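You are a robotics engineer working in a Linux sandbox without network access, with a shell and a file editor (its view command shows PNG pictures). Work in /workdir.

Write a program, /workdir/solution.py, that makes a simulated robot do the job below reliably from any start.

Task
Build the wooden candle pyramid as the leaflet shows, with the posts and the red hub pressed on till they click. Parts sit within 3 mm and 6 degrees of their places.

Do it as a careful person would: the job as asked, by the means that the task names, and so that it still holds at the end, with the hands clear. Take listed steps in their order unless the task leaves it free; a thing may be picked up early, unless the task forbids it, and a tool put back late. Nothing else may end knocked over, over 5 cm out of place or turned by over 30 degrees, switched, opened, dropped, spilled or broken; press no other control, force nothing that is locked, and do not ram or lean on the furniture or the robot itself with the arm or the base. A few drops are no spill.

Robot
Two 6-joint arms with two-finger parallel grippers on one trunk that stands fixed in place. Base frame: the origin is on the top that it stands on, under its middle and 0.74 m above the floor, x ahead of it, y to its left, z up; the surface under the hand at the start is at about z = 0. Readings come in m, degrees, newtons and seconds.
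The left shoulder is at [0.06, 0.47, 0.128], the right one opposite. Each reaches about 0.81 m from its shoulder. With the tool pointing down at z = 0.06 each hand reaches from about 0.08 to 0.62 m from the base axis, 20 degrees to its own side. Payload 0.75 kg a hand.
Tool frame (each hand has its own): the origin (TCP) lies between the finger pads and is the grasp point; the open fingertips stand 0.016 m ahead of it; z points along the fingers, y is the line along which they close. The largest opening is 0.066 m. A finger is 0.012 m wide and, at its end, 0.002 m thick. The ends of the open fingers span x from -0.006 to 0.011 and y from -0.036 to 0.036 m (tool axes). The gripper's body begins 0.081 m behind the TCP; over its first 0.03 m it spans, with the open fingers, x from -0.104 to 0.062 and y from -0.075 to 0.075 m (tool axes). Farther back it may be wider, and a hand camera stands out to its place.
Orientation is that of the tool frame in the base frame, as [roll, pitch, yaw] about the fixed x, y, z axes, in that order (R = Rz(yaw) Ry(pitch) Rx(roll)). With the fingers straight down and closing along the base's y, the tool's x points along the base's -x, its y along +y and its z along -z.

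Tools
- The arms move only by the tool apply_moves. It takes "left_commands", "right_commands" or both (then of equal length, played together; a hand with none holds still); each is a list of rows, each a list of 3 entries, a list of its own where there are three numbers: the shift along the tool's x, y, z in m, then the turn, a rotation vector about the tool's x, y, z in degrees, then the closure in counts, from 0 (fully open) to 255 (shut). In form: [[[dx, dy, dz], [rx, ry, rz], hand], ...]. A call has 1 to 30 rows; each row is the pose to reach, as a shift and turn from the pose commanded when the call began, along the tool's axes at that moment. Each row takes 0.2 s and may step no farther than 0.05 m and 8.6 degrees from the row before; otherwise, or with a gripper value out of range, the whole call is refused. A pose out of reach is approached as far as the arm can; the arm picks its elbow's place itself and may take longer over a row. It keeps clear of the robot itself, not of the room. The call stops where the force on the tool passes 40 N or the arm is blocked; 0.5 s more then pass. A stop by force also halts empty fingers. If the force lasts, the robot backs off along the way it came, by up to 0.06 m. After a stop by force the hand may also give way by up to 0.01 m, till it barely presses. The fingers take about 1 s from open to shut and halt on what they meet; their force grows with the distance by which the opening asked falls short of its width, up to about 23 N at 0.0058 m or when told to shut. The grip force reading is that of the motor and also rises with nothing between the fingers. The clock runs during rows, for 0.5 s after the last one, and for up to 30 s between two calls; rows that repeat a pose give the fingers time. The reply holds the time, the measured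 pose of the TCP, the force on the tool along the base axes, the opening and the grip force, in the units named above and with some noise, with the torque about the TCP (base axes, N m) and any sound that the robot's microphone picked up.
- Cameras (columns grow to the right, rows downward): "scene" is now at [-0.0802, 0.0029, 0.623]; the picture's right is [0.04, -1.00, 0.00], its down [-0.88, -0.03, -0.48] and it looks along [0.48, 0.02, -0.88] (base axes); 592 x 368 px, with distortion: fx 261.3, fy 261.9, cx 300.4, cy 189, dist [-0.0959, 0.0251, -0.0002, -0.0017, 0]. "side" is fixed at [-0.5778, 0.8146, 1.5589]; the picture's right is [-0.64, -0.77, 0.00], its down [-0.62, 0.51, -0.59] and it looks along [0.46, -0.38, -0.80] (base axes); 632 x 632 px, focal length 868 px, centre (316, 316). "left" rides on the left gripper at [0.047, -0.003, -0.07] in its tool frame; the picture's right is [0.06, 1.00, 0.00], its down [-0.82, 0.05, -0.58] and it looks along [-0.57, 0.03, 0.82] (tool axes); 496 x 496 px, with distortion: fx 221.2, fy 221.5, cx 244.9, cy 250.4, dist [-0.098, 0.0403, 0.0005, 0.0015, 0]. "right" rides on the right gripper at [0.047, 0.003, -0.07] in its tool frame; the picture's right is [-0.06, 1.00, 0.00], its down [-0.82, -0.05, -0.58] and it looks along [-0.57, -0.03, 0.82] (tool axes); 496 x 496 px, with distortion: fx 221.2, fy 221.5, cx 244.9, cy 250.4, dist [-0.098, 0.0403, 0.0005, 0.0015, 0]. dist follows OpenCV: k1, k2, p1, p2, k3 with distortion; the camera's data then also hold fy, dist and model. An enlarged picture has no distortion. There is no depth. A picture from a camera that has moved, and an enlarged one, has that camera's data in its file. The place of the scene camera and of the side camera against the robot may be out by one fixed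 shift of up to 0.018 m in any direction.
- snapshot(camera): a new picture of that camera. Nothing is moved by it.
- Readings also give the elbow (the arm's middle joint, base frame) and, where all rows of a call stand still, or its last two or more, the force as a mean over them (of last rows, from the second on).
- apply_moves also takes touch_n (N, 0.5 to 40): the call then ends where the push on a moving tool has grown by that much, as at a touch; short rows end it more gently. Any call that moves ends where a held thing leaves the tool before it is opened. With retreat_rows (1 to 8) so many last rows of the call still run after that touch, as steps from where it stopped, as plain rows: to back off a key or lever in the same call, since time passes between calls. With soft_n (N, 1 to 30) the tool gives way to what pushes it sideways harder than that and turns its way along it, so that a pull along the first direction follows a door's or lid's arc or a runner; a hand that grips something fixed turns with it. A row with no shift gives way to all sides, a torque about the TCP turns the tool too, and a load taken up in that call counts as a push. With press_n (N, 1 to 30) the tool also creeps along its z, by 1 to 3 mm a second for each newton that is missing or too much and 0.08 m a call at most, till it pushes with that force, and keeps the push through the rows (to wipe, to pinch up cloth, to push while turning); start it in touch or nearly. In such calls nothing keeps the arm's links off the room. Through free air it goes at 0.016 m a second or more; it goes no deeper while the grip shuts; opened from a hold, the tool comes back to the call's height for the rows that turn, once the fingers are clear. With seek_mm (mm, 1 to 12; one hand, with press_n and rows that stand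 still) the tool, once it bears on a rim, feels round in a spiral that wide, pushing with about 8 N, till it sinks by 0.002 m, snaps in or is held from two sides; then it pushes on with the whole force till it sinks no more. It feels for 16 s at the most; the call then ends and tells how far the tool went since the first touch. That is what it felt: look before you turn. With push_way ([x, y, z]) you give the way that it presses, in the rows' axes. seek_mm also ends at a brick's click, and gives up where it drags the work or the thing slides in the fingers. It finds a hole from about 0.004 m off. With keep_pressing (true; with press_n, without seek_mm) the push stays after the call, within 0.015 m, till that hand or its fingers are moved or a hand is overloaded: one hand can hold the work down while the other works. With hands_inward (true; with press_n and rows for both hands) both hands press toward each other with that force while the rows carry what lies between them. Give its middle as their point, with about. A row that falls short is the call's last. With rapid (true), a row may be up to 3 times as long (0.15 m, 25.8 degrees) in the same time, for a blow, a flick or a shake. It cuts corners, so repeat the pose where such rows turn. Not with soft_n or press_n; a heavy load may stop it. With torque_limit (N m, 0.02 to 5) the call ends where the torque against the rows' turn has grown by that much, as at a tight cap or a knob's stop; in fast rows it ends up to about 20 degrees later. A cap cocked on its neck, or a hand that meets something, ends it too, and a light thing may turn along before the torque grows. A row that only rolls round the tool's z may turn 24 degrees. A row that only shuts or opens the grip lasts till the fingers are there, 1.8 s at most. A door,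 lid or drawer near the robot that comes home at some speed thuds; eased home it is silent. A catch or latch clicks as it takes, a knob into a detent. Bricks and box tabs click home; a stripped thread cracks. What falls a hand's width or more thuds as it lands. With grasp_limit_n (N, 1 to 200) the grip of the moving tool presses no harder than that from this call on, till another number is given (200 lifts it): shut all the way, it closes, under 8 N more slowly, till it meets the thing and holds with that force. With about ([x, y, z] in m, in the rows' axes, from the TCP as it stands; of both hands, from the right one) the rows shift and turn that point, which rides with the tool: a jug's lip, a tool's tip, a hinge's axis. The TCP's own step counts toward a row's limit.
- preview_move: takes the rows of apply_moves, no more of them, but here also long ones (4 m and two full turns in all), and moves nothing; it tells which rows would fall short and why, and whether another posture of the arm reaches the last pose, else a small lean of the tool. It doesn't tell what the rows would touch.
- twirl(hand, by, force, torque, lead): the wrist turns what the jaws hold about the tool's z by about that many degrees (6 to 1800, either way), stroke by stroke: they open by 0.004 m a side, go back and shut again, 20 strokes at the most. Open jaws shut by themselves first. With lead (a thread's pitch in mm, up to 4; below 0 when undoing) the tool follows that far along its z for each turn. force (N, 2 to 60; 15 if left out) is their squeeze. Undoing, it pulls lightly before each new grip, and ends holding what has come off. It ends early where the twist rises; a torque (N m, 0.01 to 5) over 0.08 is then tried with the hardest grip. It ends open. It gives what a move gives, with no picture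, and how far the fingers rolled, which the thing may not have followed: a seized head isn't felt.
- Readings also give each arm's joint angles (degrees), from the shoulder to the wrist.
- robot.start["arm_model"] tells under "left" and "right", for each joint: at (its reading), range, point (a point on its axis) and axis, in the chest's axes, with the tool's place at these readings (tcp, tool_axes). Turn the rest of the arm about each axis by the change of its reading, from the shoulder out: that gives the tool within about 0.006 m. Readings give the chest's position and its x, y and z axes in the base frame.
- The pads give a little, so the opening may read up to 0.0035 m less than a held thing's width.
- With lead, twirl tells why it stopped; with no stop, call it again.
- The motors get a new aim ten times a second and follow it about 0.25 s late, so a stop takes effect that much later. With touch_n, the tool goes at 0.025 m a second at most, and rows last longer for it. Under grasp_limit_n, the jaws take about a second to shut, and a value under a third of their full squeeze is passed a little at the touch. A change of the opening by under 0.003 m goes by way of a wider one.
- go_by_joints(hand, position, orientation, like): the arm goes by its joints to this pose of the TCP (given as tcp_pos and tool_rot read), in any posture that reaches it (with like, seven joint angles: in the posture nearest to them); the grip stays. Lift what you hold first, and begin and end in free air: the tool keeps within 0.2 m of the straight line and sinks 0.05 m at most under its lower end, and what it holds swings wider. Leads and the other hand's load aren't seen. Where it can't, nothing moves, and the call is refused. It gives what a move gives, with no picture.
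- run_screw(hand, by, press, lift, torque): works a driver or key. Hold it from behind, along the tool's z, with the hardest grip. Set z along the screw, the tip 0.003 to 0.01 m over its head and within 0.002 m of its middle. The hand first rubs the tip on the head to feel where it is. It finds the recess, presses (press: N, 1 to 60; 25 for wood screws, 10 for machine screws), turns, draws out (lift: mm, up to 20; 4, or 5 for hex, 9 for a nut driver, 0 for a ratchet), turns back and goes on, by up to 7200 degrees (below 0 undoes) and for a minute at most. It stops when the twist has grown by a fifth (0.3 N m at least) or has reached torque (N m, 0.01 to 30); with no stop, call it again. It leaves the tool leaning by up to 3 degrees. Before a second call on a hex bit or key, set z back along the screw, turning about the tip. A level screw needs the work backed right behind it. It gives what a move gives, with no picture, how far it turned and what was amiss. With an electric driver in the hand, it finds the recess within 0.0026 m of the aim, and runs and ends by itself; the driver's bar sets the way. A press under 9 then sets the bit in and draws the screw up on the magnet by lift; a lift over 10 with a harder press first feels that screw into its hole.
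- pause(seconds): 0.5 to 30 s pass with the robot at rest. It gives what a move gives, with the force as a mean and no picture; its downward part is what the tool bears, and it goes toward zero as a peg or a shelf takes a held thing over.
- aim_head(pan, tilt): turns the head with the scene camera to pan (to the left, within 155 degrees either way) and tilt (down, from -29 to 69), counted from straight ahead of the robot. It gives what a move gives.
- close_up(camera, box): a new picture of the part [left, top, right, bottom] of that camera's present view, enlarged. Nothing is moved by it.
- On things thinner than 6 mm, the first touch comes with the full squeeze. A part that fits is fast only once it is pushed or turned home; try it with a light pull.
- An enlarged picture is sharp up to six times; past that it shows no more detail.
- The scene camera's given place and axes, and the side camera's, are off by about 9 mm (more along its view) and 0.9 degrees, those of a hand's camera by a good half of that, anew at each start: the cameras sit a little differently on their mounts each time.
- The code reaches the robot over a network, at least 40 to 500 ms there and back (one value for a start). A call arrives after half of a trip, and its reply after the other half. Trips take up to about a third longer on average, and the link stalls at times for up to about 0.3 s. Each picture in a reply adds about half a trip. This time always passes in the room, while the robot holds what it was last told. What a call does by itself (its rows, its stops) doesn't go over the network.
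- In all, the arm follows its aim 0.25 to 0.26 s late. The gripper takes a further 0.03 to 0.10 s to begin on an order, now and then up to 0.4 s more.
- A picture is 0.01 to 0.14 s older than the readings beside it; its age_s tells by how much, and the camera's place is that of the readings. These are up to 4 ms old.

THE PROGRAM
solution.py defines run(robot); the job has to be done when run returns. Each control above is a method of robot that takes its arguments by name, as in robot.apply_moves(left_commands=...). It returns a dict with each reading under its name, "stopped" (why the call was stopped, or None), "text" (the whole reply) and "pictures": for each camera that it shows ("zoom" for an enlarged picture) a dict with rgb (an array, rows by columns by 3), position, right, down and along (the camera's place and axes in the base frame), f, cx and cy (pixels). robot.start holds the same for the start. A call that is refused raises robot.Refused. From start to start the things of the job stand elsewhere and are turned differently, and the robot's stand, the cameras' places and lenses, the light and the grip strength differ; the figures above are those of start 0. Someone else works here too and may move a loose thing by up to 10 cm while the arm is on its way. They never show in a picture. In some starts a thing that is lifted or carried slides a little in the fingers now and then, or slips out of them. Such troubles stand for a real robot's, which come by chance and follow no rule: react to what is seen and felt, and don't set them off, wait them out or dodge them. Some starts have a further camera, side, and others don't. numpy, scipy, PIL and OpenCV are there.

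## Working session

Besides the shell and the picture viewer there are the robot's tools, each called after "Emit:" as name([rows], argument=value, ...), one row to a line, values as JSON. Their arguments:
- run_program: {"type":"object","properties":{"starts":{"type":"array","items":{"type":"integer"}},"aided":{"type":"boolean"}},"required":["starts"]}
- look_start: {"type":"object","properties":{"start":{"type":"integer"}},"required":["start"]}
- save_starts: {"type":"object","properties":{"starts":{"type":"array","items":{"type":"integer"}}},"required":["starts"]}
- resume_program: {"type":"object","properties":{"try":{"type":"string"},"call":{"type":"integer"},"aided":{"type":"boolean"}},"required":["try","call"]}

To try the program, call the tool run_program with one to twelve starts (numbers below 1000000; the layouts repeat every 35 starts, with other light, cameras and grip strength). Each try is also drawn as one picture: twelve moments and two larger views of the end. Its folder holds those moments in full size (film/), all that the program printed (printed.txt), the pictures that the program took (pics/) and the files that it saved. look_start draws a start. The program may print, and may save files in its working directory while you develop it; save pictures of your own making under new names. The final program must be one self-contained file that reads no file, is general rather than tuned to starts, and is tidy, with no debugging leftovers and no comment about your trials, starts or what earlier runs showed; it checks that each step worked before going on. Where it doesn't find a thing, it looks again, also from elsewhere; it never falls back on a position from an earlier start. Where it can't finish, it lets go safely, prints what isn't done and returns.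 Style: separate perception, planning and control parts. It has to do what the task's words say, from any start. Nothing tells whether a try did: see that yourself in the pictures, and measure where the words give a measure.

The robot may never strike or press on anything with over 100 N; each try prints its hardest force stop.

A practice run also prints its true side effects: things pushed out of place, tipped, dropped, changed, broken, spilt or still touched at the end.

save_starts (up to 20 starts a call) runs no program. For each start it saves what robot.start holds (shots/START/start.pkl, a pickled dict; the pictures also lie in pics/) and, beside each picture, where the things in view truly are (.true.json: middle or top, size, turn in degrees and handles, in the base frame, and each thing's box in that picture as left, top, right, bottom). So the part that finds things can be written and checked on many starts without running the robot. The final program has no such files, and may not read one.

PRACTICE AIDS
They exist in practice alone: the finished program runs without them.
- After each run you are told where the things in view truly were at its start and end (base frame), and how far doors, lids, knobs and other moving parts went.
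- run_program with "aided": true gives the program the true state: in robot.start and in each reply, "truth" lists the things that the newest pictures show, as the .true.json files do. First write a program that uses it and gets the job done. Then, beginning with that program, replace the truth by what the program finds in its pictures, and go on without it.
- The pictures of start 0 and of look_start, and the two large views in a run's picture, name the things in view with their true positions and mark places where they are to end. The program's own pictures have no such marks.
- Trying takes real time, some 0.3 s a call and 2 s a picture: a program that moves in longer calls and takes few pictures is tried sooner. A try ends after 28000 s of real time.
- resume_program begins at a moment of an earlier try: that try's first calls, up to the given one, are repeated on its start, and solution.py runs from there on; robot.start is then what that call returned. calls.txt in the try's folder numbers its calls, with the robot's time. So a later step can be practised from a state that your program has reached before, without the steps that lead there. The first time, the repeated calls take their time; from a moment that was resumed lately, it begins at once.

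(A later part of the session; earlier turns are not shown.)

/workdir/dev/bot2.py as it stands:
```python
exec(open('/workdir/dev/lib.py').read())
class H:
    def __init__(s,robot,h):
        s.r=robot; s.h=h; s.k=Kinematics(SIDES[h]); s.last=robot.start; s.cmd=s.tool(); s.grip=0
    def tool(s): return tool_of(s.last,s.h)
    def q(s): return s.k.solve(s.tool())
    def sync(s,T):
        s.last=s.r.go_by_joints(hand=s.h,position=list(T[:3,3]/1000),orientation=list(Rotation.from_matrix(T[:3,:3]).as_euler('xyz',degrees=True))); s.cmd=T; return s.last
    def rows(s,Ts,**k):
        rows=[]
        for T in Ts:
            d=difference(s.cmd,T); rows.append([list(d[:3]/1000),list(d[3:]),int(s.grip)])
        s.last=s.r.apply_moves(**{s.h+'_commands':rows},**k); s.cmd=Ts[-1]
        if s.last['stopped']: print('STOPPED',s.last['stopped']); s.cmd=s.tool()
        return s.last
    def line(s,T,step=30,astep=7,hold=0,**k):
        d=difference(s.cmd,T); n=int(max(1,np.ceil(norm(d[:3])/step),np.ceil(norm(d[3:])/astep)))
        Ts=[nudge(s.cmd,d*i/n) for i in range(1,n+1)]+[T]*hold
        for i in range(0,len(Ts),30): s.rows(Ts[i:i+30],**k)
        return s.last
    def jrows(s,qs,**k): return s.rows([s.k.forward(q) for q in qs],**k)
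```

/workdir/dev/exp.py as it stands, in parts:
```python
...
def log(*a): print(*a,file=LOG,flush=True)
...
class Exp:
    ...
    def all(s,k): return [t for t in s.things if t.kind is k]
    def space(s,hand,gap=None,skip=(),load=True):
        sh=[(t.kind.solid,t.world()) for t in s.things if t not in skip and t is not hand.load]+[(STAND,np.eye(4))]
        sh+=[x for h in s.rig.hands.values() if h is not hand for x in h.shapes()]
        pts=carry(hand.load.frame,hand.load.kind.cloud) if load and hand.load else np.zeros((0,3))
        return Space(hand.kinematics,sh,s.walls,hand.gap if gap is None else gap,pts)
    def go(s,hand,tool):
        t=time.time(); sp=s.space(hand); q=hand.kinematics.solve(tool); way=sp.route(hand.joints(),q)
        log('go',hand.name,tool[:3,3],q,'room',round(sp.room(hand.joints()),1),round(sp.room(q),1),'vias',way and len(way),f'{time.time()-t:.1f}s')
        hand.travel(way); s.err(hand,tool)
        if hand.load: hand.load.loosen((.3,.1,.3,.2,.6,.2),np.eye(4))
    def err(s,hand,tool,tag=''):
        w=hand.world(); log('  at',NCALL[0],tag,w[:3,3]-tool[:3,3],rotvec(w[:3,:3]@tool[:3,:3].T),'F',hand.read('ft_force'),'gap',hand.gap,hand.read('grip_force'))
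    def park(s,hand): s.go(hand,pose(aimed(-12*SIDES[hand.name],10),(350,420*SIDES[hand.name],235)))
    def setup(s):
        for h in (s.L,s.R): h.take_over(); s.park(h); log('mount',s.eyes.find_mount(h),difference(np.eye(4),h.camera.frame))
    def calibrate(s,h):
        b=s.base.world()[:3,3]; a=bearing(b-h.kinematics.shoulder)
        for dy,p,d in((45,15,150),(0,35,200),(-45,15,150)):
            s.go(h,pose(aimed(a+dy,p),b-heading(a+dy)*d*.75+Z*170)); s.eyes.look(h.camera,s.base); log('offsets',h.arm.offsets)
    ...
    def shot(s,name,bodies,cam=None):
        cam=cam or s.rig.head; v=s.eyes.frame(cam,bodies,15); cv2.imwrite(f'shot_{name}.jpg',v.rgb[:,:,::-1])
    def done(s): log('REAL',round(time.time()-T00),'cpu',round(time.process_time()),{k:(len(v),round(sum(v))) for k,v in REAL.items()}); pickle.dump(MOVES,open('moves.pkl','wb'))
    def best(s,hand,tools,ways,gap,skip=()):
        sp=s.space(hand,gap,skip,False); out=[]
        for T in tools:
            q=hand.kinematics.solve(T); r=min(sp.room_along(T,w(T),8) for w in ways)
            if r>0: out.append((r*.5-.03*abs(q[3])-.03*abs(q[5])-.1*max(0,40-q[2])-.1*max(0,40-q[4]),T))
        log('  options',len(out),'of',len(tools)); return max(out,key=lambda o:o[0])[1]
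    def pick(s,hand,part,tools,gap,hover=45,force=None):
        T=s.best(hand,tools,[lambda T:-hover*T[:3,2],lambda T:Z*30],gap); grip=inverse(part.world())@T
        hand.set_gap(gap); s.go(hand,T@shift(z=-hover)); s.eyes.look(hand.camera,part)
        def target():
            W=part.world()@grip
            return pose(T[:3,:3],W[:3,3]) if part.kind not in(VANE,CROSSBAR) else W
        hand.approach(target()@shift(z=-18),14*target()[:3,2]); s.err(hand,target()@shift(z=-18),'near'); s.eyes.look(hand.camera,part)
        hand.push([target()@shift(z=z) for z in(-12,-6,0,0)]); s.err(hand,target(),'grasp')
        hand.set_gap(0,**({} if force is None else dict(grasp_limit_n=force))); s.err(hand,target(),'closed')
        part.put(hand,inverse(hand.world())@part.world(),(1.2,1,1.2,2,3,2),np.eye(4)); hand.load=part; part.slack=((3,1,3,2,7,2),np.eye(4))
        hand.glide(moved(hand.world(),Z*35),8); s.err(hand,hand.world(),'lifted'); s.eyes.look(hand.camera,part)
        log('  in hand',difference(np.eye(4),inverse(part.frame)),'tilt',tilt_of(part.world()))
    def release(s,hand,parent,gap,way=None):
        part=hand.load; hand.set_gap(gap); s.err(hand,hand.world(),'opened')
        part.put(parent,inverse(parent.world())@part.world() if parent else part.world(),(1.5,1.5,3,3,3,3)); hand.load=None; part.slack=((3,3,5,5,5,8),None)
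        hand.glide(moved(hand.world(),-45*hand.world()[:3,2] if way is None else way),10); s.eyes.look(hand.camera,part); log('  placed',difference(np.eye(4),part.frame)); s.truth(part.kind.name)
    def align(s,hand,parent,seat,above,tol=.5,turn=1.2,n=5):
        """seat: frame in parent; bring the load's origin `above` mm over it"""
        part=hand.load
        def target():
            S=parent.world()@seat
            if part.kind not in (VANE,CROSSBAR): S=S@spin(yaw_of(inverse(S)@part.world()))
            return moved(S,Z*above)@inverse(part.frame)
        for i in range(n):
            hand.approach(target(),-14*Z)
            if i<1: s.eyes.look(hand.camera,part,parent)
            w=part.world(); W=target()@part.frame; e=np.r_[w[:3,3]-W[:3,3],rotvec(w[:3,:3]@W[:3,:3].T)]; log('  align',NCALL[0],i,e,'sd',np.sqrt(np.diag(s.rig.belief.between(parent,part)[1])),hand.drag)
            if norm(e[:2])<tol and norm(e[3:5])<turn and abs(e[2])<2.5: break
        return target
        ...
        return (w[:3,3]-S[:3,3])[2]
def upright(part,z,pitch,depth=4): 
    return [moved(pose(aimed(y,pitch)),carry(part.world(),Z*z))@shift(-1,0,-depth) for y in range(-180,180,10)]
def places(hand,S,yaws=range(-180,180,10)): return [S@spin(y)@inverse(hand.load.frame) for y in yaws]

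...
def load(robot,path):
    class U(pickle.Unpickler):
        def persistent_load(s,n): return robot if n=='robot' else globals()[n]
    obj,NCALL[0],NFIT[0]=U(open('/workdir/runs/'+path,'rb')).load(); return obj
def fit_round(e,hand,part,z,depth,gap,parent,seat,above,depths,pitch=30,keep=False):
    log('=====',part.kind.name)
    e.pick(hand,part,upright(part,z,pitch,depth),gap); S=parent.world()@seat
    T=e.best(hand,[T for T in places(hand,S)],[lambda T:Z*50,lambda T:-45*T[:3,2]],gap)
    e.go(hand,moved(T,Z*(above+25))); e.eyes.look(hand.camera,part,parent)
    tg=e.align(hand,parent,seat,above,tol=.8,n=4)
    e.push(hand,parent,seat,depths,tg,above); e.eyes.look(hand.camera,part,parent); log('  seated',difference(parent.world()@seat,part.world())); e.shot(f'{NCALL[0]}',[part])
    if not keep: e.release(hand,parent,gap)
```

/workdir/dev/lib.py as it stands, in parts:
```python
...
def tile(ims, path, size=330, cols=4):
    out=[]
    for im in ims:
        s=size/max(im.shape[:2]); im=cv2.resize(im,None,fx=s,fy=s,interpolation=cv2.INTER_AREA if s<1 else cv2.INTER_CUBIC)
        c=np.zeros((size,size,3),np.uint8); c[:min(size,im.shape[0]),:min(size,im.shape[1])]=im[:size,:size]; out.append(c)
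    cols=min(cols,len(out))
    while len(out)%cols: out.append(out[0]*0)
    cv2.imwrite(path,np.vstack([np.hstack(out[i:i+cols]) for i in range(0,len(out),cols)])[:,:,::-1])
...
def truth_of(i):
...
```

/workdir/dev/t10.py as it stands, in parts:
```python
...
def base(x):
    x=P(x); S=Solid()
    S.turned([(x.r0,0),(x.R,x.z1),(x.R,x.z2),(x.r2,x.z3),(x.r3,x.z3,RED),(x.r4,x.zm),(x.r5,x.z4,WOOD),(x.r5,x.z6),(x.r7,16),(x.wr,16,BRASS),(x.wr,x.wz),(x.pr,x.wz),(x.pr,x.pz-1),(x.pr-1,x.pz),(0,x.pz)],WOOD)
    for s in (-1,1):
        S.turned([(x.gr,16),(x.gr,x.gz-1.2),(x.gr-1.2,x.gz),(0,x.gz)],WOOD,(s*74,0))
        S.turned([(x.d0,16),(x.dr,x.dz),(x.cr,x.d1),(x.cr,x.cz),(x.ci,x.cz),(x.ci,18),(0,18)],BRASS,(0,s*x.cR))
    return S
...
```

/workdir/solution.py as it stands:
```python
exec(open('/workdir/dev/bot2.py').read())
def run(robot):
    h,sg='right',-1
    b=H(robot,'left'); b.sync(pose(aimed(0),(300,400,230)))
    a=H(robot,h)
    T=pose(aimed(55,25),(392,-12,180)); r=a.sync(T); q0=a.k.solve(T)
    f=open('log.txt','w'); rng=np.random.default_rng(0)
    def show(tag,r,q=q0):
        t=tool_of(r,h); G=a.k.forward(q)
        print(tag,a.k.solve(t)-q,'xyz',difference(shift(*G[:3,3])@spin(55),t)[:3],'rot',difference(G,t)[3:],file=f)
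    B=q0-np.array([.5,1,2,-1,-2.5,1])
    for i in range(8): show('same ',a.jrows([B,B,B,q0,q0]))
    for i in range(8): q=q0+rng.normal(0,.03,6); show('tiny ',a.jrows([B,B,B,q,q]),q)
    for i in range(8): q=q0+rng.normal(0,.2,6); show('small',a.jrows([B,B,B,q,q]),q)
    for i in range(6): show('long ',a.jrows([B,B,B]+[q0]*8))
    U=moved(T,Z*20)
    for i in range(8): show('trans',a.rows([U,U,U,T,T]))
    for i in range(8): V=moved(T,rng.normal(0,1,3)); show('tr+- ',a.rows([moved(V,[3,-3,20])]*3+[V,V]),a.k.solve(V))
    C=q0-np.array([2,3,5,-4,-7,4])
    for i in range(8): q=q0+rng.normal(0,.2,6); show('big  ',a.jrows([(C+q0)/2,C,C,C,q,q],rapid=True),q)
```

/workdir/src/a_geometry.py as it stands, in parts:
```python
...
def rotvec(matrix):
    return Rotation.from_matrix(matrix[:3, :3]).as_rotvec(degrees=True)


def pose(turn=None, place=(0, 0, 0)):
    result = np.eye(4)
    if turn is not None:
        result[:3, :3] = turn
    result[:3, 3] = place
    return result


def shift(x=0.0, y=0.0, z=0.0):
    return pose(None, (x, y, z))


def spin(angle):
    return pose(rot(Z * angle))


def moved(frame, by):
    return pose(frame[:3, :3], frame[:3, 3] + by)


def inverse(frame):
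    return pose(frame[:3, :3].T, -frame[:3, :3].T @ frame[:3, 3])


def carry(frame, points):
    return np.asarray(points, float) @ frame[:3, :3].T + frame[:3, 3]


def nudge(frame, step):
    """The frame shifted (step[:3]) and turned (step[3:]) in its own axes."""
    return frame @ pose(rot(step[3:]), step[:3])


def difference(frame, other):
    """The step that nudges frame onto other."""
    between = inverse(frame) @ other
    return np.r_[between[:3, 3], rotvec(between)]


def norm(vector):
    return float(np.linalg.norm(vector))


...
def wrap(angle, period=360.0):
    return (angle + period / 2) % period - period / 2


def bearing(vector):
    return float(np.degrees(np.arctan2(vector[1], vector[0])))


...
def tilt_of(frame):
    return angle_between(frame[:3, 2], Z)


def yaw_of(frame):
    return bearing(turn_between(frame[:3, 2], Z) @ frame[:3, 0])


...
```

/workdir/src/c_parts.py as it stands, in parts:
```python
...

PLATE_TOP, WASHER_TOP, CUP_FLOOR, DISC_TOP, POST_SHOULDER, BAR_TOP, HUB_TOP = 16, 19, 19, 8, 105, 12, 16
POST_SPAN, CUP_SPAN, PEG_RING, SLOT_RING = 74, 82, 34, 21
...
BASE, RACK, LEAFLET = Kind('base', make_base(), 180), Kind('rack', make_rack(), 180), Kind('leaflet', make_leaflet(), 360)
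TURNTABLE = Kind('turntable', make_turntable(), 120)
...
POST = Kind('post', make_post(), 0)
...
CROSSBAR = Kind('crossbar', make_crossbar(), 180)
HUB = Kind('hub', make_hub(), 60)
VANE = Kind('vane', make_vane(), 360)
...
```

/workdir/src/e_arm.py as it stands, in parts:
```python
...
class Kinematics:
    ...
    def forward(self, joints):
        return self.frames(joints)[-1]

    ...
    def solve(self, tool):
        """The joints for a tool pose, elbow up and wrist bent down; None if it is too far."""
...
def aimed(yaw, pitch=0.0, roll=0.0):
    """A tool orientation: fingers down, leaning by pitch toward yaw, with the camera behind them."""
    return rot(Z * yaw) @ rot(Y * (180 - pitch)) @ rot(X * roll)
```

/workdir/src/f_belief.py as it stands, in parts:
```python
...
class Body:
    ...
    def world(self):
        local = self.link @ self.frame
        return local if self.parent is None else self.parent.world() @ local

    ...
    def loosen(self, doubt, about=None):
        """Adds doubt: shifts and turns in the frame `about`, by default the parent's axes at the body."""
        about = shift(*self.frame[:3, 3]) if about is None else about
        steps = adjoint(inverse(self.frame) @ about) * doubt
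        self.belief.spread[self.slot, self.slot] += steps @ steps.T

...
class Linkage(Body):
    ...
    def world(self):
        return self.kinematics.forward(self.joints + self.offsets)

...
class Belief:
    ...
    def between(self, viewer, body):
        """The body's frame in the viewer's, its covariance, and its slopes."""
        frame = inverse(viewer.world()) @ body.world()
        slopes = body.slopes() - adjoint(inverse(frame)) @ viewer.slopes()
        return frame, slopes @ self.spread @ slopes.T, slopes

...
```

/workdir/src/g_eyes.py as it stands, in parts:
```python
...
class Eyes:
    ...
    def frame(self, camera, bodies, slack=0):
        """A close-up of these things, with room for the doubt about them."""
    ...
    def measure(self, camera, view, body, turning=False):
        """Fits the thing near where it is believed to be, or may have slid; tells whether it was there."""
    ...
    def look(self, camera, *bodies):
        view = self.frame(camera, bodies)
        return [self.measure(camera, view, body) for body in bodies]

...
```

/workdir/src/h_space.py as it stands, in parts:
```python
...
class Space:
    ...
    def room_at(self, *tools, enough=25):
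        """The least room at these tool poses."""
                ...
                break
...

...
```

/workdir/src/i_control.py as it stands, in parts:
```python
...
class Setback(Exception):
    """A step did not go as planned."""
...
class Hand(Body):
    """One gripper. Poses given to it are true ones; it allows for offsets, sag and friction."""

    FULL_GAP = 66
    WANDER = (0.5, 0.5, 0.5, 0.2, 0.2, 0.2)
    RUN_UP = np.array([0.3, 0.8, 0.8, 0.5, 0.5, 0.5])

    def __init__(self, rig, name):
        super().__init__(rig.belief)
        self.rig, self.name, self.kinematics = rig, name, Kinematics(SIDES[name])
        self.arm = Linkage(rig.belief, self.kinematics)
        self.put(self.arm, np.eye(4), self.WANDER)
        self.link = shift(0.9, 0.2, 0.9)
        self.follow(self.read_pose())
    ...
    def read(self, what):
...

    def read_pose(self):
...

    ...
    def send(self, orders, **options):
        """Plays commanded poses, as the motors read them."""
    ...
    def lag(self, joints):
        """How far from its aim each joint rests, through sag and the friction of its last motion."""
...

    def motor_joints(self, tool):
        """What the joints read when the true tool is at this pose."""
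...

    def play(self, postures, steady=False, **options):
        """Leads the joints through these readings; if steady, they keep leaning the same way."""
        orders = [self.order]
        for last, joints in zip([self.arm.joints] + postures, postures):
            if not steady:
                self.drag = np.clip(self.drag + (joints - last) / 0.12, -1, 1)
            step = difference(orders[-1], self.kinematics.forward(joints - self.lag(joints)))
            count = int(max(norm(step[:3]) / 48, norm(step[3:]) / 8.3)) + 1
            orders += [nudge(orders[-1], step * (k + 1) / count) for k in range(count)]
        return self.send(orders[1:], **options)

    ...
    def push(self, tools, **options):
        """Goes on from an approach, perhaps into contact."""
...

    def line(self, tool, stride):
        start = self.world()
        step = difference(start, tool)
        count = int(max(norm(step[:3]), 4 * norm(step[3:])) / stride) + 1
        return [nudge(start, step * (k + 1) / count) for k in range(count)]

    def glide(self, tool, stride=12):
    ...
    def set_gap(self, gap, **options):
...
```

View /workdir/start0/pics/000_side.png

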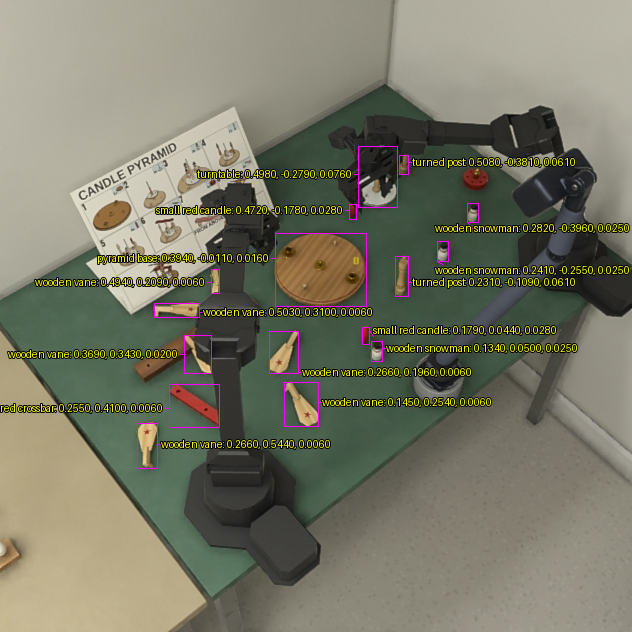

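View /workdir/start0/pics/000_scene.png

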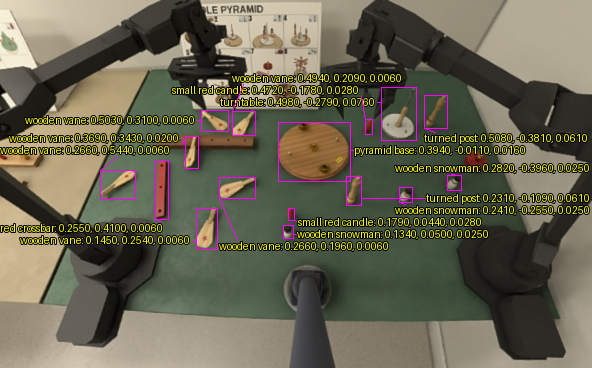

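```bash
cd /workdir; export OMP_NUM_THREADS=1
python - <<'EOF'
import re
p='src/i_control.py'; s=open(p).read()
a=s.index("    def play(self"); b=s.index("    def line(self")
s=s[:a]+'''    def lead(self, postures):
        """The aims that bring the joints through these readings."""
        aims = []
        for last, joints in zip([self.arm.joints] + postures, postures):
            self.drag = np.clip(self.drag + (joints - last) / 0.12, -1, 1)
            aims.append(joints - self.lag(joints))
        return aims

    def play(self, aims, **options):
        orders = [self.order]
        for aim in aims:
            step = difference(orders[-1], self.kinematics.forward(aim))
            count = int(max(norm(step[:3]) / 48, norm(step[3:]) / 8.3)) + 1
            orders += [nudge(orders[-1], step * (k + 1) / count) for k in range(count)]
        return self.send(orders[1:], **options)

    def move(self, postures, rate=0.3, keep=False):
        """Goes through these postures in free air, and learns from where it comes to rest.

        The joints marked in keep return to the aims that they have, so that friction holds them."""
        aim, drag = self.kinematics.solve(self.order), self.drag
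        aims = [np.where(keep, aim + joints - postures[-1], new) for joints, new in zip(postures, self.lead(postures))]
        self.drag = np.where(keep, drag, self.drag)
        reply = self.play(aims + aims[-1:])
        if reply['stopped']:
            raise Setback(f'the {self.name} arm was stopped: {reply["stopped"]}')
        miss = np.where(keep, 0, np.clip(self.arm.joints - postures[-1], -1, 1))
        self.learnt = self.learnt + rate * miss * (np.outer((1, -1), self.drag) > 0.5)

    def approach(self, tool, way, keep=False):
        """Comes to the pose along this way, with a run-up that takes up the big joints' friction."""
        goal = self.motor_joints(tool)
        change = goal - self.motor_joints(moved(tool, -way))
        start = goal - np.where(change < -0.3 * self.RUN_UP, -1, 1) * np.maximum(np.abs(change), self.RUN_UP)
        self.move([start, start, goal], 0.4, keep)

    def stroke(self, way, stride=5, **options):
        """Shifts the command straight on, perhaps into contact; joints with no part in it stay put."""
        now = self.world()
        lead = self.kinematics.solve(self.order) - self.motor_joints(now)
        shares = np.linspace(0, 1, int(norm(way) / stride) + 2)[1:]
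        aims = [lead + self.motor_joints(moved(now, way * share)) for share in shares]
        return self.play(aims + aims[-1:], **options)

'''+s[b:]
s=s.replace("RUN_UP = np.array([0.3, 0.8, 0.8, 0.5, 0.5, 0.5])","RUN_UP = np.array([0, 0.8, 0.8, 0, 0, 0])")
open(p,'w').write(s)
p='src/c_parts.py'; s=open(p).read()
s=s.replace("= 16, 19, 19, 8, 105, 12, 16","= 16, 19, 18, 8, 105, 12, 16")
open(p,'w').write(s)

p='dev/exp.py'; s=open(p).read()
s=s.replace("hand.push([target()@shift(z=z) for z in(-12,-6,0,0)])","hand.stroke(target()[:3,3]-hand.world()[:3,3])")
a=s.index("    def align(s"); b=s.index("def upright(")
s=s[:a]+'''    def miss(s,hand,parent,seat):
        part=hand.load; S=parent.world()@seat; w=part.world()
        if part.kind not in (VANE,CROSSBAR): S=S@spin(yaw_of(inverse(S)@w))
        A=rot(Z*hand.arm.joints[0])
        return S,np.r_[(w[:3,3]-S[:3,3])@A,rotvec(w[:3,:3]@S[:3,:3].T)@A]
    def align(s,hand,parent,seat,above,tol=.5,turn=1.5,n=8,look=True,way=14,bias=0*Z):
        part=hand.load; keep=False
        for i in range(n):
            S,e=s.miss(hand,parent,seat)
            hand.approach(moved(S,Z*above+bias)@inverse(part.frame),-way*Z,keep)
            if i<1 and look: s.eyes.look(hand.camera,part,parent); log('  sd',np.sqrt(np.diag(s.rig.belief.between(parent,part)[1])))
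            S,e=s.miss(hand,parent,seat); e[:3]-=Z*above+bias@rot(Z*hand.arm.joints[0]); log('  align',NCALL[0],i,e,hand.drag,'keep' if np.any(keep) else '')
            side=abs(e[1])<tol and abs(e[3])<turn and abs(e[5])<(.5 if part.kind is CROSSBAR else turn)
            keep=np.array([1,0,0,1,0,1],bool)&side
            if side and abs(e[0])<tol*1.2 and abs(e[4])<turn and abs(e[2])<3: break
    def down(s,hand,parent,seat,by):
        r=hand.stroke(-Z*by); e=s.miss(hand,parent,seat)[1]
        log('  down',NCALL[0],round(by,1),'->',e,'F',hand.read('ft_force'),hand.gap,r['stopped']); return e[2],'snap' in r['text'] or 'click' in r['text']
    def enter(s,hand,parent,seat,rim,tol,tries=5,**k):
        for i in range(tries):
            s.align(hand,parent,seat,rim+4.5,tol,look=i%2==0,**k)
            z,_=s.down(hand,parent,seat,s.miss(hand,parent,seat)[1][2]-rim+6)
            if z<rim-2.5: return z
            log('  NOT IN')
        return z
'''+s[b:]
a=s.index("def fit_round(")
s=s[:a]+'''def fit_round(e,hand,part,z,depth,gap,parent,seat,rim,extra=(2,),pitch=30):
    log('=====',part.kind.name)
    e.pick(hand,part,upright(part,z,pitch,depth),gap); S=parent.world()@seat
    T=e.best(hand,[T for T in places(hand,S)],[lambda T:Z*50,lambda T:-45*T[:3,2]],gap)
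    e.go(hand,moved(T,Z*(rim+30))); e.eyes.look(hand.camera,part,parent)
    z=e.enter(hand,parent,seat,rim,.9)
    for k,d in enumerate(extra):
        z,snap=e.down(hand,parent,seat,d+(z if k==0 else 0))
        if snap: break
    e.eyes.look(hand.camera,part,parent); log('  seated',difference(parent.world()@seat,part.world())); e.shot(f'{NCALL[0]}',[part])
    e.release(hand,parent,gap)
'''
s=s.replace("""part=hand.load; hand.set_gap(gap); s.err(hand,hand.world(),'opened')
        part.put(parent,inverse(parent.world())@part.world() if parent else part.world(),(1.5,1.5,3,3,3,3)); hand.load=None; part.slack=((3,3,5,5,5,8),None)""",
"""part=hand.load
        part.put(parent,inverse(parent.world())@part.world() if parent else part.world(),(1.5,1.5,3,3,3,3)); hand.load=None; part.slack=((3,3,5,5,5,8),None)
        w=hand.world(); hand.play(hand.lead([hand.arm.joints])*2); s.err(hand,w,'unloaded'); hand.set_gap(gap); s.err(hand,w,'opened')""")
open(p,'w').write(s)
EOF
cat > dev/s_full1.py <<'EOF'
exec(open('/workdir/dev/exp.py').read())
def along(part,x,z,yaws,pitches): return [part.world()@pose(aimed(y,p),(x,0,z))@shift(-2,0,-16) for y in yaws for p in pitches]
def run(robot):
    e=Exp(robot,[(LEAFLET,shift(578,172)),(RACK,shift(418,305)),(HUB,shift(372,-495))]); R,L=e.R,e.L
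    try:
        e.setup(); e.calibrate(R)
        t=e.all(TURNTABLE)[0]
        fit_round(e,R,t,50,4,40,e.base,shift(z=WASHER_TOP),12)
        seats=sorted([shift(x,0,PLATE_TOP) for x in (-74,74)],key=lambda p:-norm((e.base.world()@p)[:3,3]-R.kinematics.shoulder))
        for m,p in zip(e.all(POST),seats): fit_round(e,R,m,52,4,36,e.base,p,12.2,(2,3,3,4),pitch=20)
        e.park(R); e.calibrate(L); bar=e.all(CROSSBAR)[0]; log('===== bar')
        e.pick(L,bar,along(bar,0,5,(0,180),(20,)),40)
        def score(s):
            T=moved(e.base.world()@s,Z*60)@inverse(bar.frame); q=L.kinematics.solve(T)
            return -1e9 if q is None else e.space(L).room_at(T)-.01*abs(q[5])
        seat0=max([shift(z=PLATE_TOP+POST_SHOULDER)@spin(a) for a in (0,180)],key=score)
        e.go(L,moved(e.base.world()@seat0,Z*75)@inverse(bar.frame)); e.eyes.look(L.camera,bar,t,e.base,*e.all(POST))
        tip=carry(inverse(e.base.world())@t.world(),Z*152); log('tip',tip); seat=moved(seat0,tip*(1,1,0))
        e.enter(L,e.base,seat,50,.9); e.eyes.look(L.camera,bar,t,e.base,*e.all(POST))
        L.glide(moved(e.base.world()@seat0,Z*28)@inverse(bar.frame),6)
        z=e.enter(L,e.base,seat0,16,.7,way=10); e.down(L,e.base,seat0,z+2); e.eyes.look(L.camera,bar,e.base); log(difference(e.base.world(),bar.world()))
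        e.shot('bar',[bar]); e.release(L,e.base,40); e.park(L)
        hub=e.all(HUB)[0]; e.eyes.look(e.rig.head,hub)
        fit_round(e,R,hub,26,10,34,t,shift(z=140),12,(0,3,3,3,3,3,3,3,3),pitch=20); e.park(R)
        e.shot('hub',[hub]); e.shot('hubside',[hub],L.camera)
        V=e.all(VANE); log([(i,v.world()[:3,3],tilt_of(v.world())) for i,v in enumerate(V)])
        for v in (V[2],V[3]):
            log('===== vane'); v.slack=((5,5,4,6,8,6),None)
            e.pick(L,v,along(v,1,3.5,(180,),(20,)),22); 
            H=hub.world(); seat=min([spin(a)@shift(SLOT_RING,0,HUB_TOP) for a in range(0,360,60)],key=lambda s:abs(wrap(yaw_of(H@s)-bearing(L.kinematics.shoulder-H[:3,3])))+1000*any(norm((H@s)[:3,3]-o.world()[:3,3])<8 for o in e.all(VANE)))
            e.go(L,moved(H@seat,Z*40)@inverse(v.frame)); view=e.eyes.frame(L.camera,[hub,v]); e.eyes.measure(L.camera,view,v); hub.loosen((.1,.1,.1,.1,.1,20)); e.eyes.measure(L.camera,view,hub,True)
            z=e.enter(L,hub,seat,12,.4,tries=6)
            if z>9.5:
                r=L.send([L.order]*2,press_n=8,seek_mm=3,push_way=list(-Z@L.order[:3,:3])); L.order=L.read_pose(); log('seek',e.miss(L,hub,seat)[1])
            else: e.down(L,hub,seat,z+2)
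            e.eyes.look(L.camera,v,hub); log('  seated',difference(hub.world()@seat,v.world())); e.shot(f'v{NCALL[0]}',[hub,v]); e.release(L,hub,17)
    finally: e.done()
EOF
cp dev/s_full1.py solution.py
python - <<'EOF'
import os; os.chdir('/tmp')
exec(open('/workdir/dev/exp.py').read())
s=pickle.load(open('/workdir/shots/0/start.pkl','rb')); print(s.keys())
for t in truth_of(0):
    if 'vane' in t['name']: print(t)
EOF
grep -n "vane" runs/018_start0/printed.txt | head -20; grep -n -i "vane" runs/018_start0/log.txt | head
```

```text
dict_keys(['stopped', 'text', 'time', 'left_tcp_pos', 'left_tool_rot', 'left_ft_force', 'left_torque', 'left_finger_gap', 'left_grip_force', 'left_joint angles', 'left_elbow', 'right_tcp_pos', 'right_tool_rot', 'right_ft_force', 'right_torque', 'right_finger_gap', 'right_grip_force', 'right_joint angles', 'right_elbow', 'chest position', 'chest axes', 'head pan, tilt', 'pictures', 'arm_model'])
{'name': 'wooden vane', 'centre': [0.266, 0.544, 0.006], 'size': [0.102, 0.037, 0.029], 'yaw': -34.0, 'tilt': 34, 'foot_top_z': [-0.023, 0.036]}
{'name': 'wooden vane', 'centre': [0.145, 0.254, 0.006], 'size': [0.102, 0.037, 0.029], 'yaw': 170.0, 'tilt': 34, 'foot_top_z': [-0.023, 0.036]}
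{'name': 'wooden vane', 'centre': [0.369, 0.343, 0.02], 'size': [0.102, 0.037, 0.029], 'yaw': -180.0, 'tilt': 4, 'foot_top_z': [0.002, 0.038]}
{'name': 'wooden vane', 'centre': [0.266, 0.196, 0.006], 'size': [0.102, 0.037, 0.029], 'yaw': 114.0, 'tilt': 32, 'foot_top_z': [-0.023, 0.036]}
{'name': 'wooden vane', 'centre': [0.503, 0.31, 0.006], 'size': [0.102, 0.037, 0.029], 'yaw': -126.0, 'tilt': 34, 'foot_top_z': [-0.023, 0.036]}
{'name': 'wooden vane', 'centre': [0.494, 0.209, 0.006], 'size': [0.102, 0.037, 0.029], 'yaw': 152.0, 'tilt': 34, 'foot_top_z': [-0.023, 0.036], 'box': [473, 217, 497, 241]}
```

```bash
cd /workdir; cat dev/t8.py dev/t9.py dev/t10.py | cut -c1-260; python - <<'EOF'
import pickle
k=pickle.load(open('/workdir/runs/007_start0/keep.pkl','rb')); print(type(k), list(k.keys()) if isinstance(k,dict) else len(k))
k=pickle.load(open('/workdir/runs/006_start0/log.pkl','rb')); print(type(k), list(k.keys()) if isinstance(k,dict) else len(k))
EOF
ls runs/006_start0 runs/007_start0; ls pics
```

```text
exec(open('/workdir/dev/models0.py').read())
from scipy.optimize import least_squares
K=pickle.load(open('runs/007_start0/keep.pkl','rb'))
def mount(h):
    s=1 if h=='left' else -1
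    return pose(np.c_[[.06*s,.998,0],[-.817,.0487*s,-.574],[-.573,.035*s,.819]],(47,-3*s,-70))
def ortho(T):
    u,_,vt=np.linalg.svd(T[:3,:3]); return pose(u@vt,T[:3,3])
x=dict(xa=5,xb=-4.5,yt=0.7,xi=-13,yi=4,xo=15,yo=22,xk=14,yk=4)
def segs(x,g):
    out=[]
    for s in(-1,1):
        f=lambda p:np.array([p[0],s*(p[1]+g/2),p[2]])
        A,A2,B=f((x['xa'],0,16)),f((x['xa'],x['yt'],16)),f((x['xb'],0,16))
        C=f((x['xi'],x['yi'],-30)); D=f((x['xo'],x['yo'],-30))
        out+=[(A,B,8),(B,C,30),(A2,A2+(D-A2)*.55,22)]
    return out
def pts(x,g):
    S=segs(x,g); P=np.vstack([a+np.outer((np.arange(n)+1)/(n+1),b-a) for a,b,n in S]); t=np.vstack([np.tile(unit(b-a),(n,1)) for a,b,n in S]); return P,t
obs=[]
for h in('left','right'):
    for c in(0,80,160,215):
        k=K[f'fz_{h}_{c}']; obs.append((h,View(k),k['gap']*1000))
T={h:inverse(ortho(mount(h))) for h in('left','right')}; T0=dict(T)
T['left']=pose(None,(-1.8,0,0))@T['left']@shift(1,0,2)
names=['xb','yt','xi','yi','xo','yo']
def step(obs,T,x,names,r,sig,T0):
    hs=list(T); m=len(names); H=np.zeros((m+6*len(hs),)*2); g=np.zeros(len(H)); q=[]
    for h,v,gap in obs:
        P,t=pts(x,gap); uv=v.project(carry(T[h],P)); tt=unit(v.project(carry(T[h],P+t*.1))-uv); n=np.c_[-tt[:,1],tt[:,0]]
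        e,w=match(v,uv,n,r,sig); w*=((uv>3)&(uv<492)).all(1); Jp=jac(v,T[h],P,n); J=np.zeros((len(P),len(H))); j=m+6*hs.index(h); J[:,j:j+6]=Jp
        for i,k in enumerate(names): J[:,i]=(Jp[:,:3]*(pts({**x,k:x[k]+.1},gap)[0]-P)).sum(1)/.1
        H+=J.T@(J*w[:,None]); g+=J.T@(w*e); q.append(np.median(np.abs(e)))
    W=np.diag([1/16]*3+[10]*3)
    for i,h in enumerate(hs):
        j=m+6*i; H[j:j+6,j:j+6]+=W; g[j:j+6]+=W@difference(T[h],T0[h])
    H[:m,:m]+=np.eye(m)*.05; d=np.linalg.solve(H,g)
    for i,k in enumerate(names): x[k]+=d[i]
    for i,h in enumerate(hs): T[h]=nudge(T[h],d[m+6*i:m+6*i+6])
    return np.round(q,2)
for r,sig in [(30,15)]*4+[(15,6)]*4+[(6,2)]*4+[(4,1)]*4: q=step(obs,T,x,names,r,sig,T0)
print(q,{k:round(v,2) for k,v in x.items()},[difference(T0[h],T[h]).round(2) for h in T])
ims=[]
for h,v,gap in obs[::2]:
    im=v.rgb[:,:,::-1].copy()
    for u in v.project(carry(T[h],pts(x,gap)[0])): cv2.circle(im,tuple(np.round(u).astype(int)),1,(255,255,0),-1)
    ims.append(im[100:])
tile(ims,'pics/a.png',330)
D=[]
for i in range(20):
    s=pickle.load(open(f'shots/{i}/start.pkl','rb'))
    for h in('left','right'):
        v=View(s['pictures'][h]); Tt={h:T0[h]}; P,t=pts(x,66); uv=v.project(carry(T0[h],P)); tt=unit(v.project(carry(T0[h],P+t*.1))-uv); n=np.c_[-tt[:,1],tt[:,0]]
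        for r,sig in [(20,10)]*4+[(10,4)]*3+[(4,1)]*4: q=step([(h,v,s[h+'_finger_gap']*1000)],Tt,x,[],r,sig,{h:T0[h]})
        D.append(np.r_[difference(T0[h],Tt[h]),q])
D=np.array(D); ok=D[:,6]<.5; print(ok.sum(),'mean',D[ok].mean(0).round(2),'sd',D[ok].std(0).round(2),'max',np.abs(D[ok]).max(0).round(1))
exec(open('/workdir/dev/models0.py').read())
def feats(rgb):
    c=np.log(rgb.astype(np.float32)+6); return c[...,0]-c[...,1],c[...,2]-c[...,1],c[...,1]
ims=[];rows=[]
for i in range(20):
    s=pickle.load(open(f'shots/{i}/start.pkl','rb'))
    for c in ('scene','left','right'):
        rgb=s['pictures'][c]['rgb']; rgb=rgb[:215] if c!='scene' else rgb[60:,100:500]
        u,v,l=feats(rgb); m=(u<-0.12)&(v<0.05); tu,tv,tl=np.median(u[m]),np.median(v[m]),np.median(l[m]); rows.append((tu,tv,tl,m.mean()))
        if c=='scene' and i<18:
            im=np.full((260,260,3),255,np.uint8); x=np.clip((u-tu+0.4)*110,0,259).astype(int); y=np.clip((v-tv+1.7)*110,0,259).astype(int)
            g=cv2.Laplacian(l,-1); ok=np.abs(g)<0.25
            im[y[ok],x[ok]]=rgb[ok][:,::-1]
            for k in (0,0.5,1,1.5): cv2.line(im,(int((k+.4)*110),250),(int((k+.4)*110),259),(0,0,0)); cv2.line(im,(0,int((1.7-k)*110)),(8,int((1.7-k)*110)),(0,0,0))
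            cv2.putText(im,str(i),(200,20),0,.5,(0,0,0)); ims.append(im[60:])
rows=np.array(rows); print(rows.mean(0),rows.std(0),rows.min(0),rows.max(0))
cv2.imwrite('pics/a.png',np.vstack([np.hstack(ims[i:i+6]) for i in (0,6,12)]))
src=open('/workdir/dev/t4.py').read(); src=src[:src.index("if __name__")]; exec(src.replace('for g in G: multi(feat(x),g)',''))
x,obs=pickle.load(open('dev/fit_base3.pkl','rb')); G=[obs[:1],obs[1:5],obs[5:]]
k=74/75
for o in obs: o[1]=pose(o[1][:3,:3],carry(o[1],(0,0,18))*k)@shift(0,0,-16)
def base(x):
    x=P(x); S=Solid()
    S.turned([(x.r0,0),(x.R,x.z1),(x.R,x.z2),(x.r2,x.z3),(x.r3,x.z3,RED),(x.r4,x.zm),(x.r5,x.z4,WOOD),(x.r5,x.z6),(x.r7,16),(x.wr,16,BRASS),(x.wr,x.wz),(x.pr,x.wz),(x.pr,x.pz-1),(x.pr-1,x.pz),(0,x.pz)],WOOD)
    for s in (-1,1):
        S.turned([(x.gr,16),(x.gr,x.gz-1.2),(x.gr-1.2,x.gz),(0,x.gz)],WOOD,(s*74,0))
        S.turned([(x.d0,16),(x.dr,x.dz),(x.cr,x.d1),(x.cr,x.cz),(x.ci,x.cz),(x.ci,18),(0,18)],BRASS,(0,s*x.cR))
    return S
x=dict(r0=103.5,R=105,z1=1.5,z2=8,r2=103.5,z3=10,r3=101.2,r4=102.2,zm=11,r5=100.6,z4=12,z6=14.3,r7=98.7,wr=13.8,wz=19,pr=2.95,pz=31,gr=3.95,gz=28.2,d0=12.8,dr=16.8,dz=18.1,d1=18.2,cr=8.9,ci=8.1,cz=29.2,cR=82.1)
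x=shapefit2(base,x,list(x),G,4,5,2); x=shapefit2(base,x,list(x),G,5,3,1)
v,T=obs[0]
tile([draw(v,base(x),T,crop=False,k=1.5) for v,T in (obs[7],obs[3])]+[rectify(v,T,[0,0,16],X,Y,(20,70),(-80,-30),k=12,grid=5)],'pics/a.png',520)
<class 'dict'> ['tt', 'tt2', 'post', 'post2', 'post3', 'candle', 'hub', 'base', 'base2', 'base3', 'base4', 'hub2', 'snow', 'vane_side', 'vane_end', 'bar', 'f_left_0', 'fz_left_0', 'f_left_80', 'fz_left_80', 'f_left_160', 'fz_left_160', 'f_left_215', 'fz_left_215', 'f_left_255', 'fz_left_255', 'f_right_0', 'fz_right_0', 'f_right_80', 'fz_right_80', 'f_right_160', 'fz_right_160', 'f_right_215', 'fz_right_215', 'f_right_255', 'fz_right_255']
<class 'list'> 93
runs/006_start0:
calls.txt
film
film.png
log.pkl
pics
printed.txt
solution.py

runs/007_start0:
calls.txt
film
film.png
keep.pkl
log.pkl
pics
printed.txt
solution.py
a.png
b.png
c.png
l1.png
m0.png
m1.png
m2.png
```

```bash
cd /workdir; export OMP_NUM_THREADS=1; cat runs/006_start0/solution.py | cut -c1-220; rm -f pics/a.png; python - <<'EOF'
exec(open('/workdir/dev/lib.py').read())
K=pickle.load(open('/workdir/runs/007_start0/keep.pkl','rb'))
print({k:(type(v), getattr(v,'shape',None)) for k,v in K['vane_side'].items()})
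tile([K[k]['rgb'] for k in ('vane_side','vane_end','hub','hub2')],'pics/a.png',496,2)
L=pickle.load(open('/workdir/runs/006_start0/log.pkl','rb')); print(L[5].keys() if isinstance(L[5],dict) else type(L[5]))
EOF
ls runs/006_start0/pics | grep png | tr '\n' ' '
```

```text
import sys; sys.path.insert(0,'/workdir/dev')
from devlib import *
def run(robot):
    b=Bot(robot)
    def view(h,t,d,yaw,el,zs):
        p,R=look_pose(t,d,yaw,el)
        q=b.cmd[h][0].copy(); q[2]=max(q[2],0.22); b.move(h,q)
        b.move(h,[p[0],p[1],max(p[2],0.22)],R); b.move(h,p,R,hold=2); b.show(h)
        c=b.snap(h)
        for name,P,size in zs:
            u,v=project(c,P)[0]; dist=np.linalg.norm(np.array(P)-c['position'])
            b.zoom_at(h,u,v,max(83,size/dist*221)); print('  ',b.n,name)
    b.move('left',[0.3,0.35,0.22],down())
    view('right',[0.498,-0.279,0.07],0.27,0,28,[('tt',[0.498,-0.279,0.076],0.2),('tt low',[0.498,-0.279,0.01],0.13),('tt top',[0.498,-0.279,0.12],0.1),('candle',[0.472,-0.178,0.028],0.1)])
    view('right',[0.508,-0.381,0.06],0.22,-5,25,[('post',[0.508,-0.381,0.061],0.16),('post top',[0.508,-0.381,0.1],0.08),('post low',[0.508,-0.381,0.02],0.08)])
    view('right',[0.375,-0.52,0.01],0.2,-20,35,[('hub',[0.375,-0.52,0.01],0.11)])
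    view('right',[0.375,-0.52,0.01],0.17,0,85,[('hub top',[0.375,-0.52,0.01],0.1)])
    view('right',[0.282,-0.396,0.025],0.17,-60,30,[('snowman',[0.282,-0.396,0.025],0.08)])
    view('right',[0.472,-0.178,0.028],0.17,40,25,[('candle',[0.472,-0.178,0.028],0.08)])
    view('right',[0.394,-0.011,0.02],0.24,65,30,[('base',[0.394,-0.011,0.02],0.25),('base c',[0.394,-0.011,0.02],0.09),('cup',[0.32,-0.04,0.02],0.09),('peg',[0.42,-0.08,0.02],0.07)])
    view('right',[0.394,-0.011,0.02],0.3,60,85,[('base top',[0.394,-0.011,0.02],0.25)])
    view('right',[0.498,-0.279,0.0],0.3,20,80,[('tt top',[0.498,-0.279,0.0],0.14)])
    b.move('right',[0.3,-0.35,0.25],down())
    view('left',[0.369,0.343,0.02],0.2,-80,25,[('rack vane side',[0.369,0.343,0.02],0.14)])
    view('left',[0.369,0.343,0.02],0.2,0,25,[('rack vane end',[0.369,0.343,0.02],0.1),('rack',[0.41,0.26,0.02],0.1)])
    view('left',[0.369,0.343,0.02],0.2,0,88,[('rack vane top',[0.369,0.343,0.02],0.14),('rack',[0.41,0.28,0.02],0.1)])
    view('left',[0.266,0.196,0.006],0.18,-66,88,[('vane top',[0.266,0.196,0.006],0.13)])
    view('left',[0.266,0.196,0.006],0.18,20,30,[('vane side',[0.266,0.196,0.006],0.13)])
    view('left',[0.266,0.196,0.006],0.18,-156,30,[('vane side',[0.266,0.196,0.006],0.13)])
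    view('left',[0.255,0.41,0.006],0.22,-75,88,[('bar',[0.255,0.41,0.006],0.2),('bar c',[0.255,0.41,0.006],0.08)])
    b.save()
{'position': (<class 'numpy.ndarray'>, (3,)), 'right': (<class 'numpy.ndarray'>, (3,)), 'down': (<class 'numpy.ndarray'>, (3,)), 'along': (<class 'numpy.ndarray'>, (3,)), 'f': (<class 'float'>, None), 'cx': (<class 'float'>, None), 'cy': (<class 'float'>, None), 'age_s': (<class 'float'>, None), 'rgb': (<class 'numpy.ndarray'>, (496, 496, 3))}
<class 'tuple'>
000_left.png 000_right.png 000_scene.png 000_side.png 006_right.png 007_zoom.png 008_zoom.png 009_zoom.png 010_zoom.png 015_right.png 016_zoom.png 017_zoom.png 018_zoom.png 024_right.png 025_zoom.png 030_right.png 031_zoom.png 036_right.png 037_zoom.png 043_right.png 044_zoom.png 049_right.png 050_zoom.png 051_zoom.png 052_zoom.png 053_zoom.png 058_right.png 059_zoom.png 064_right.png 065_zoom.png 072_left.png 073_zoom.png 078_left.png 079_zoom.png 080_zoom.png 085_left.png 086_zoom.png 088_zoom.png 093_left.png 094_zoom.png 099_left.png 100_zoom.png 105_left.png 106_zoom.png 111_left.png 112_zoom.png 113_zoom.png 
```

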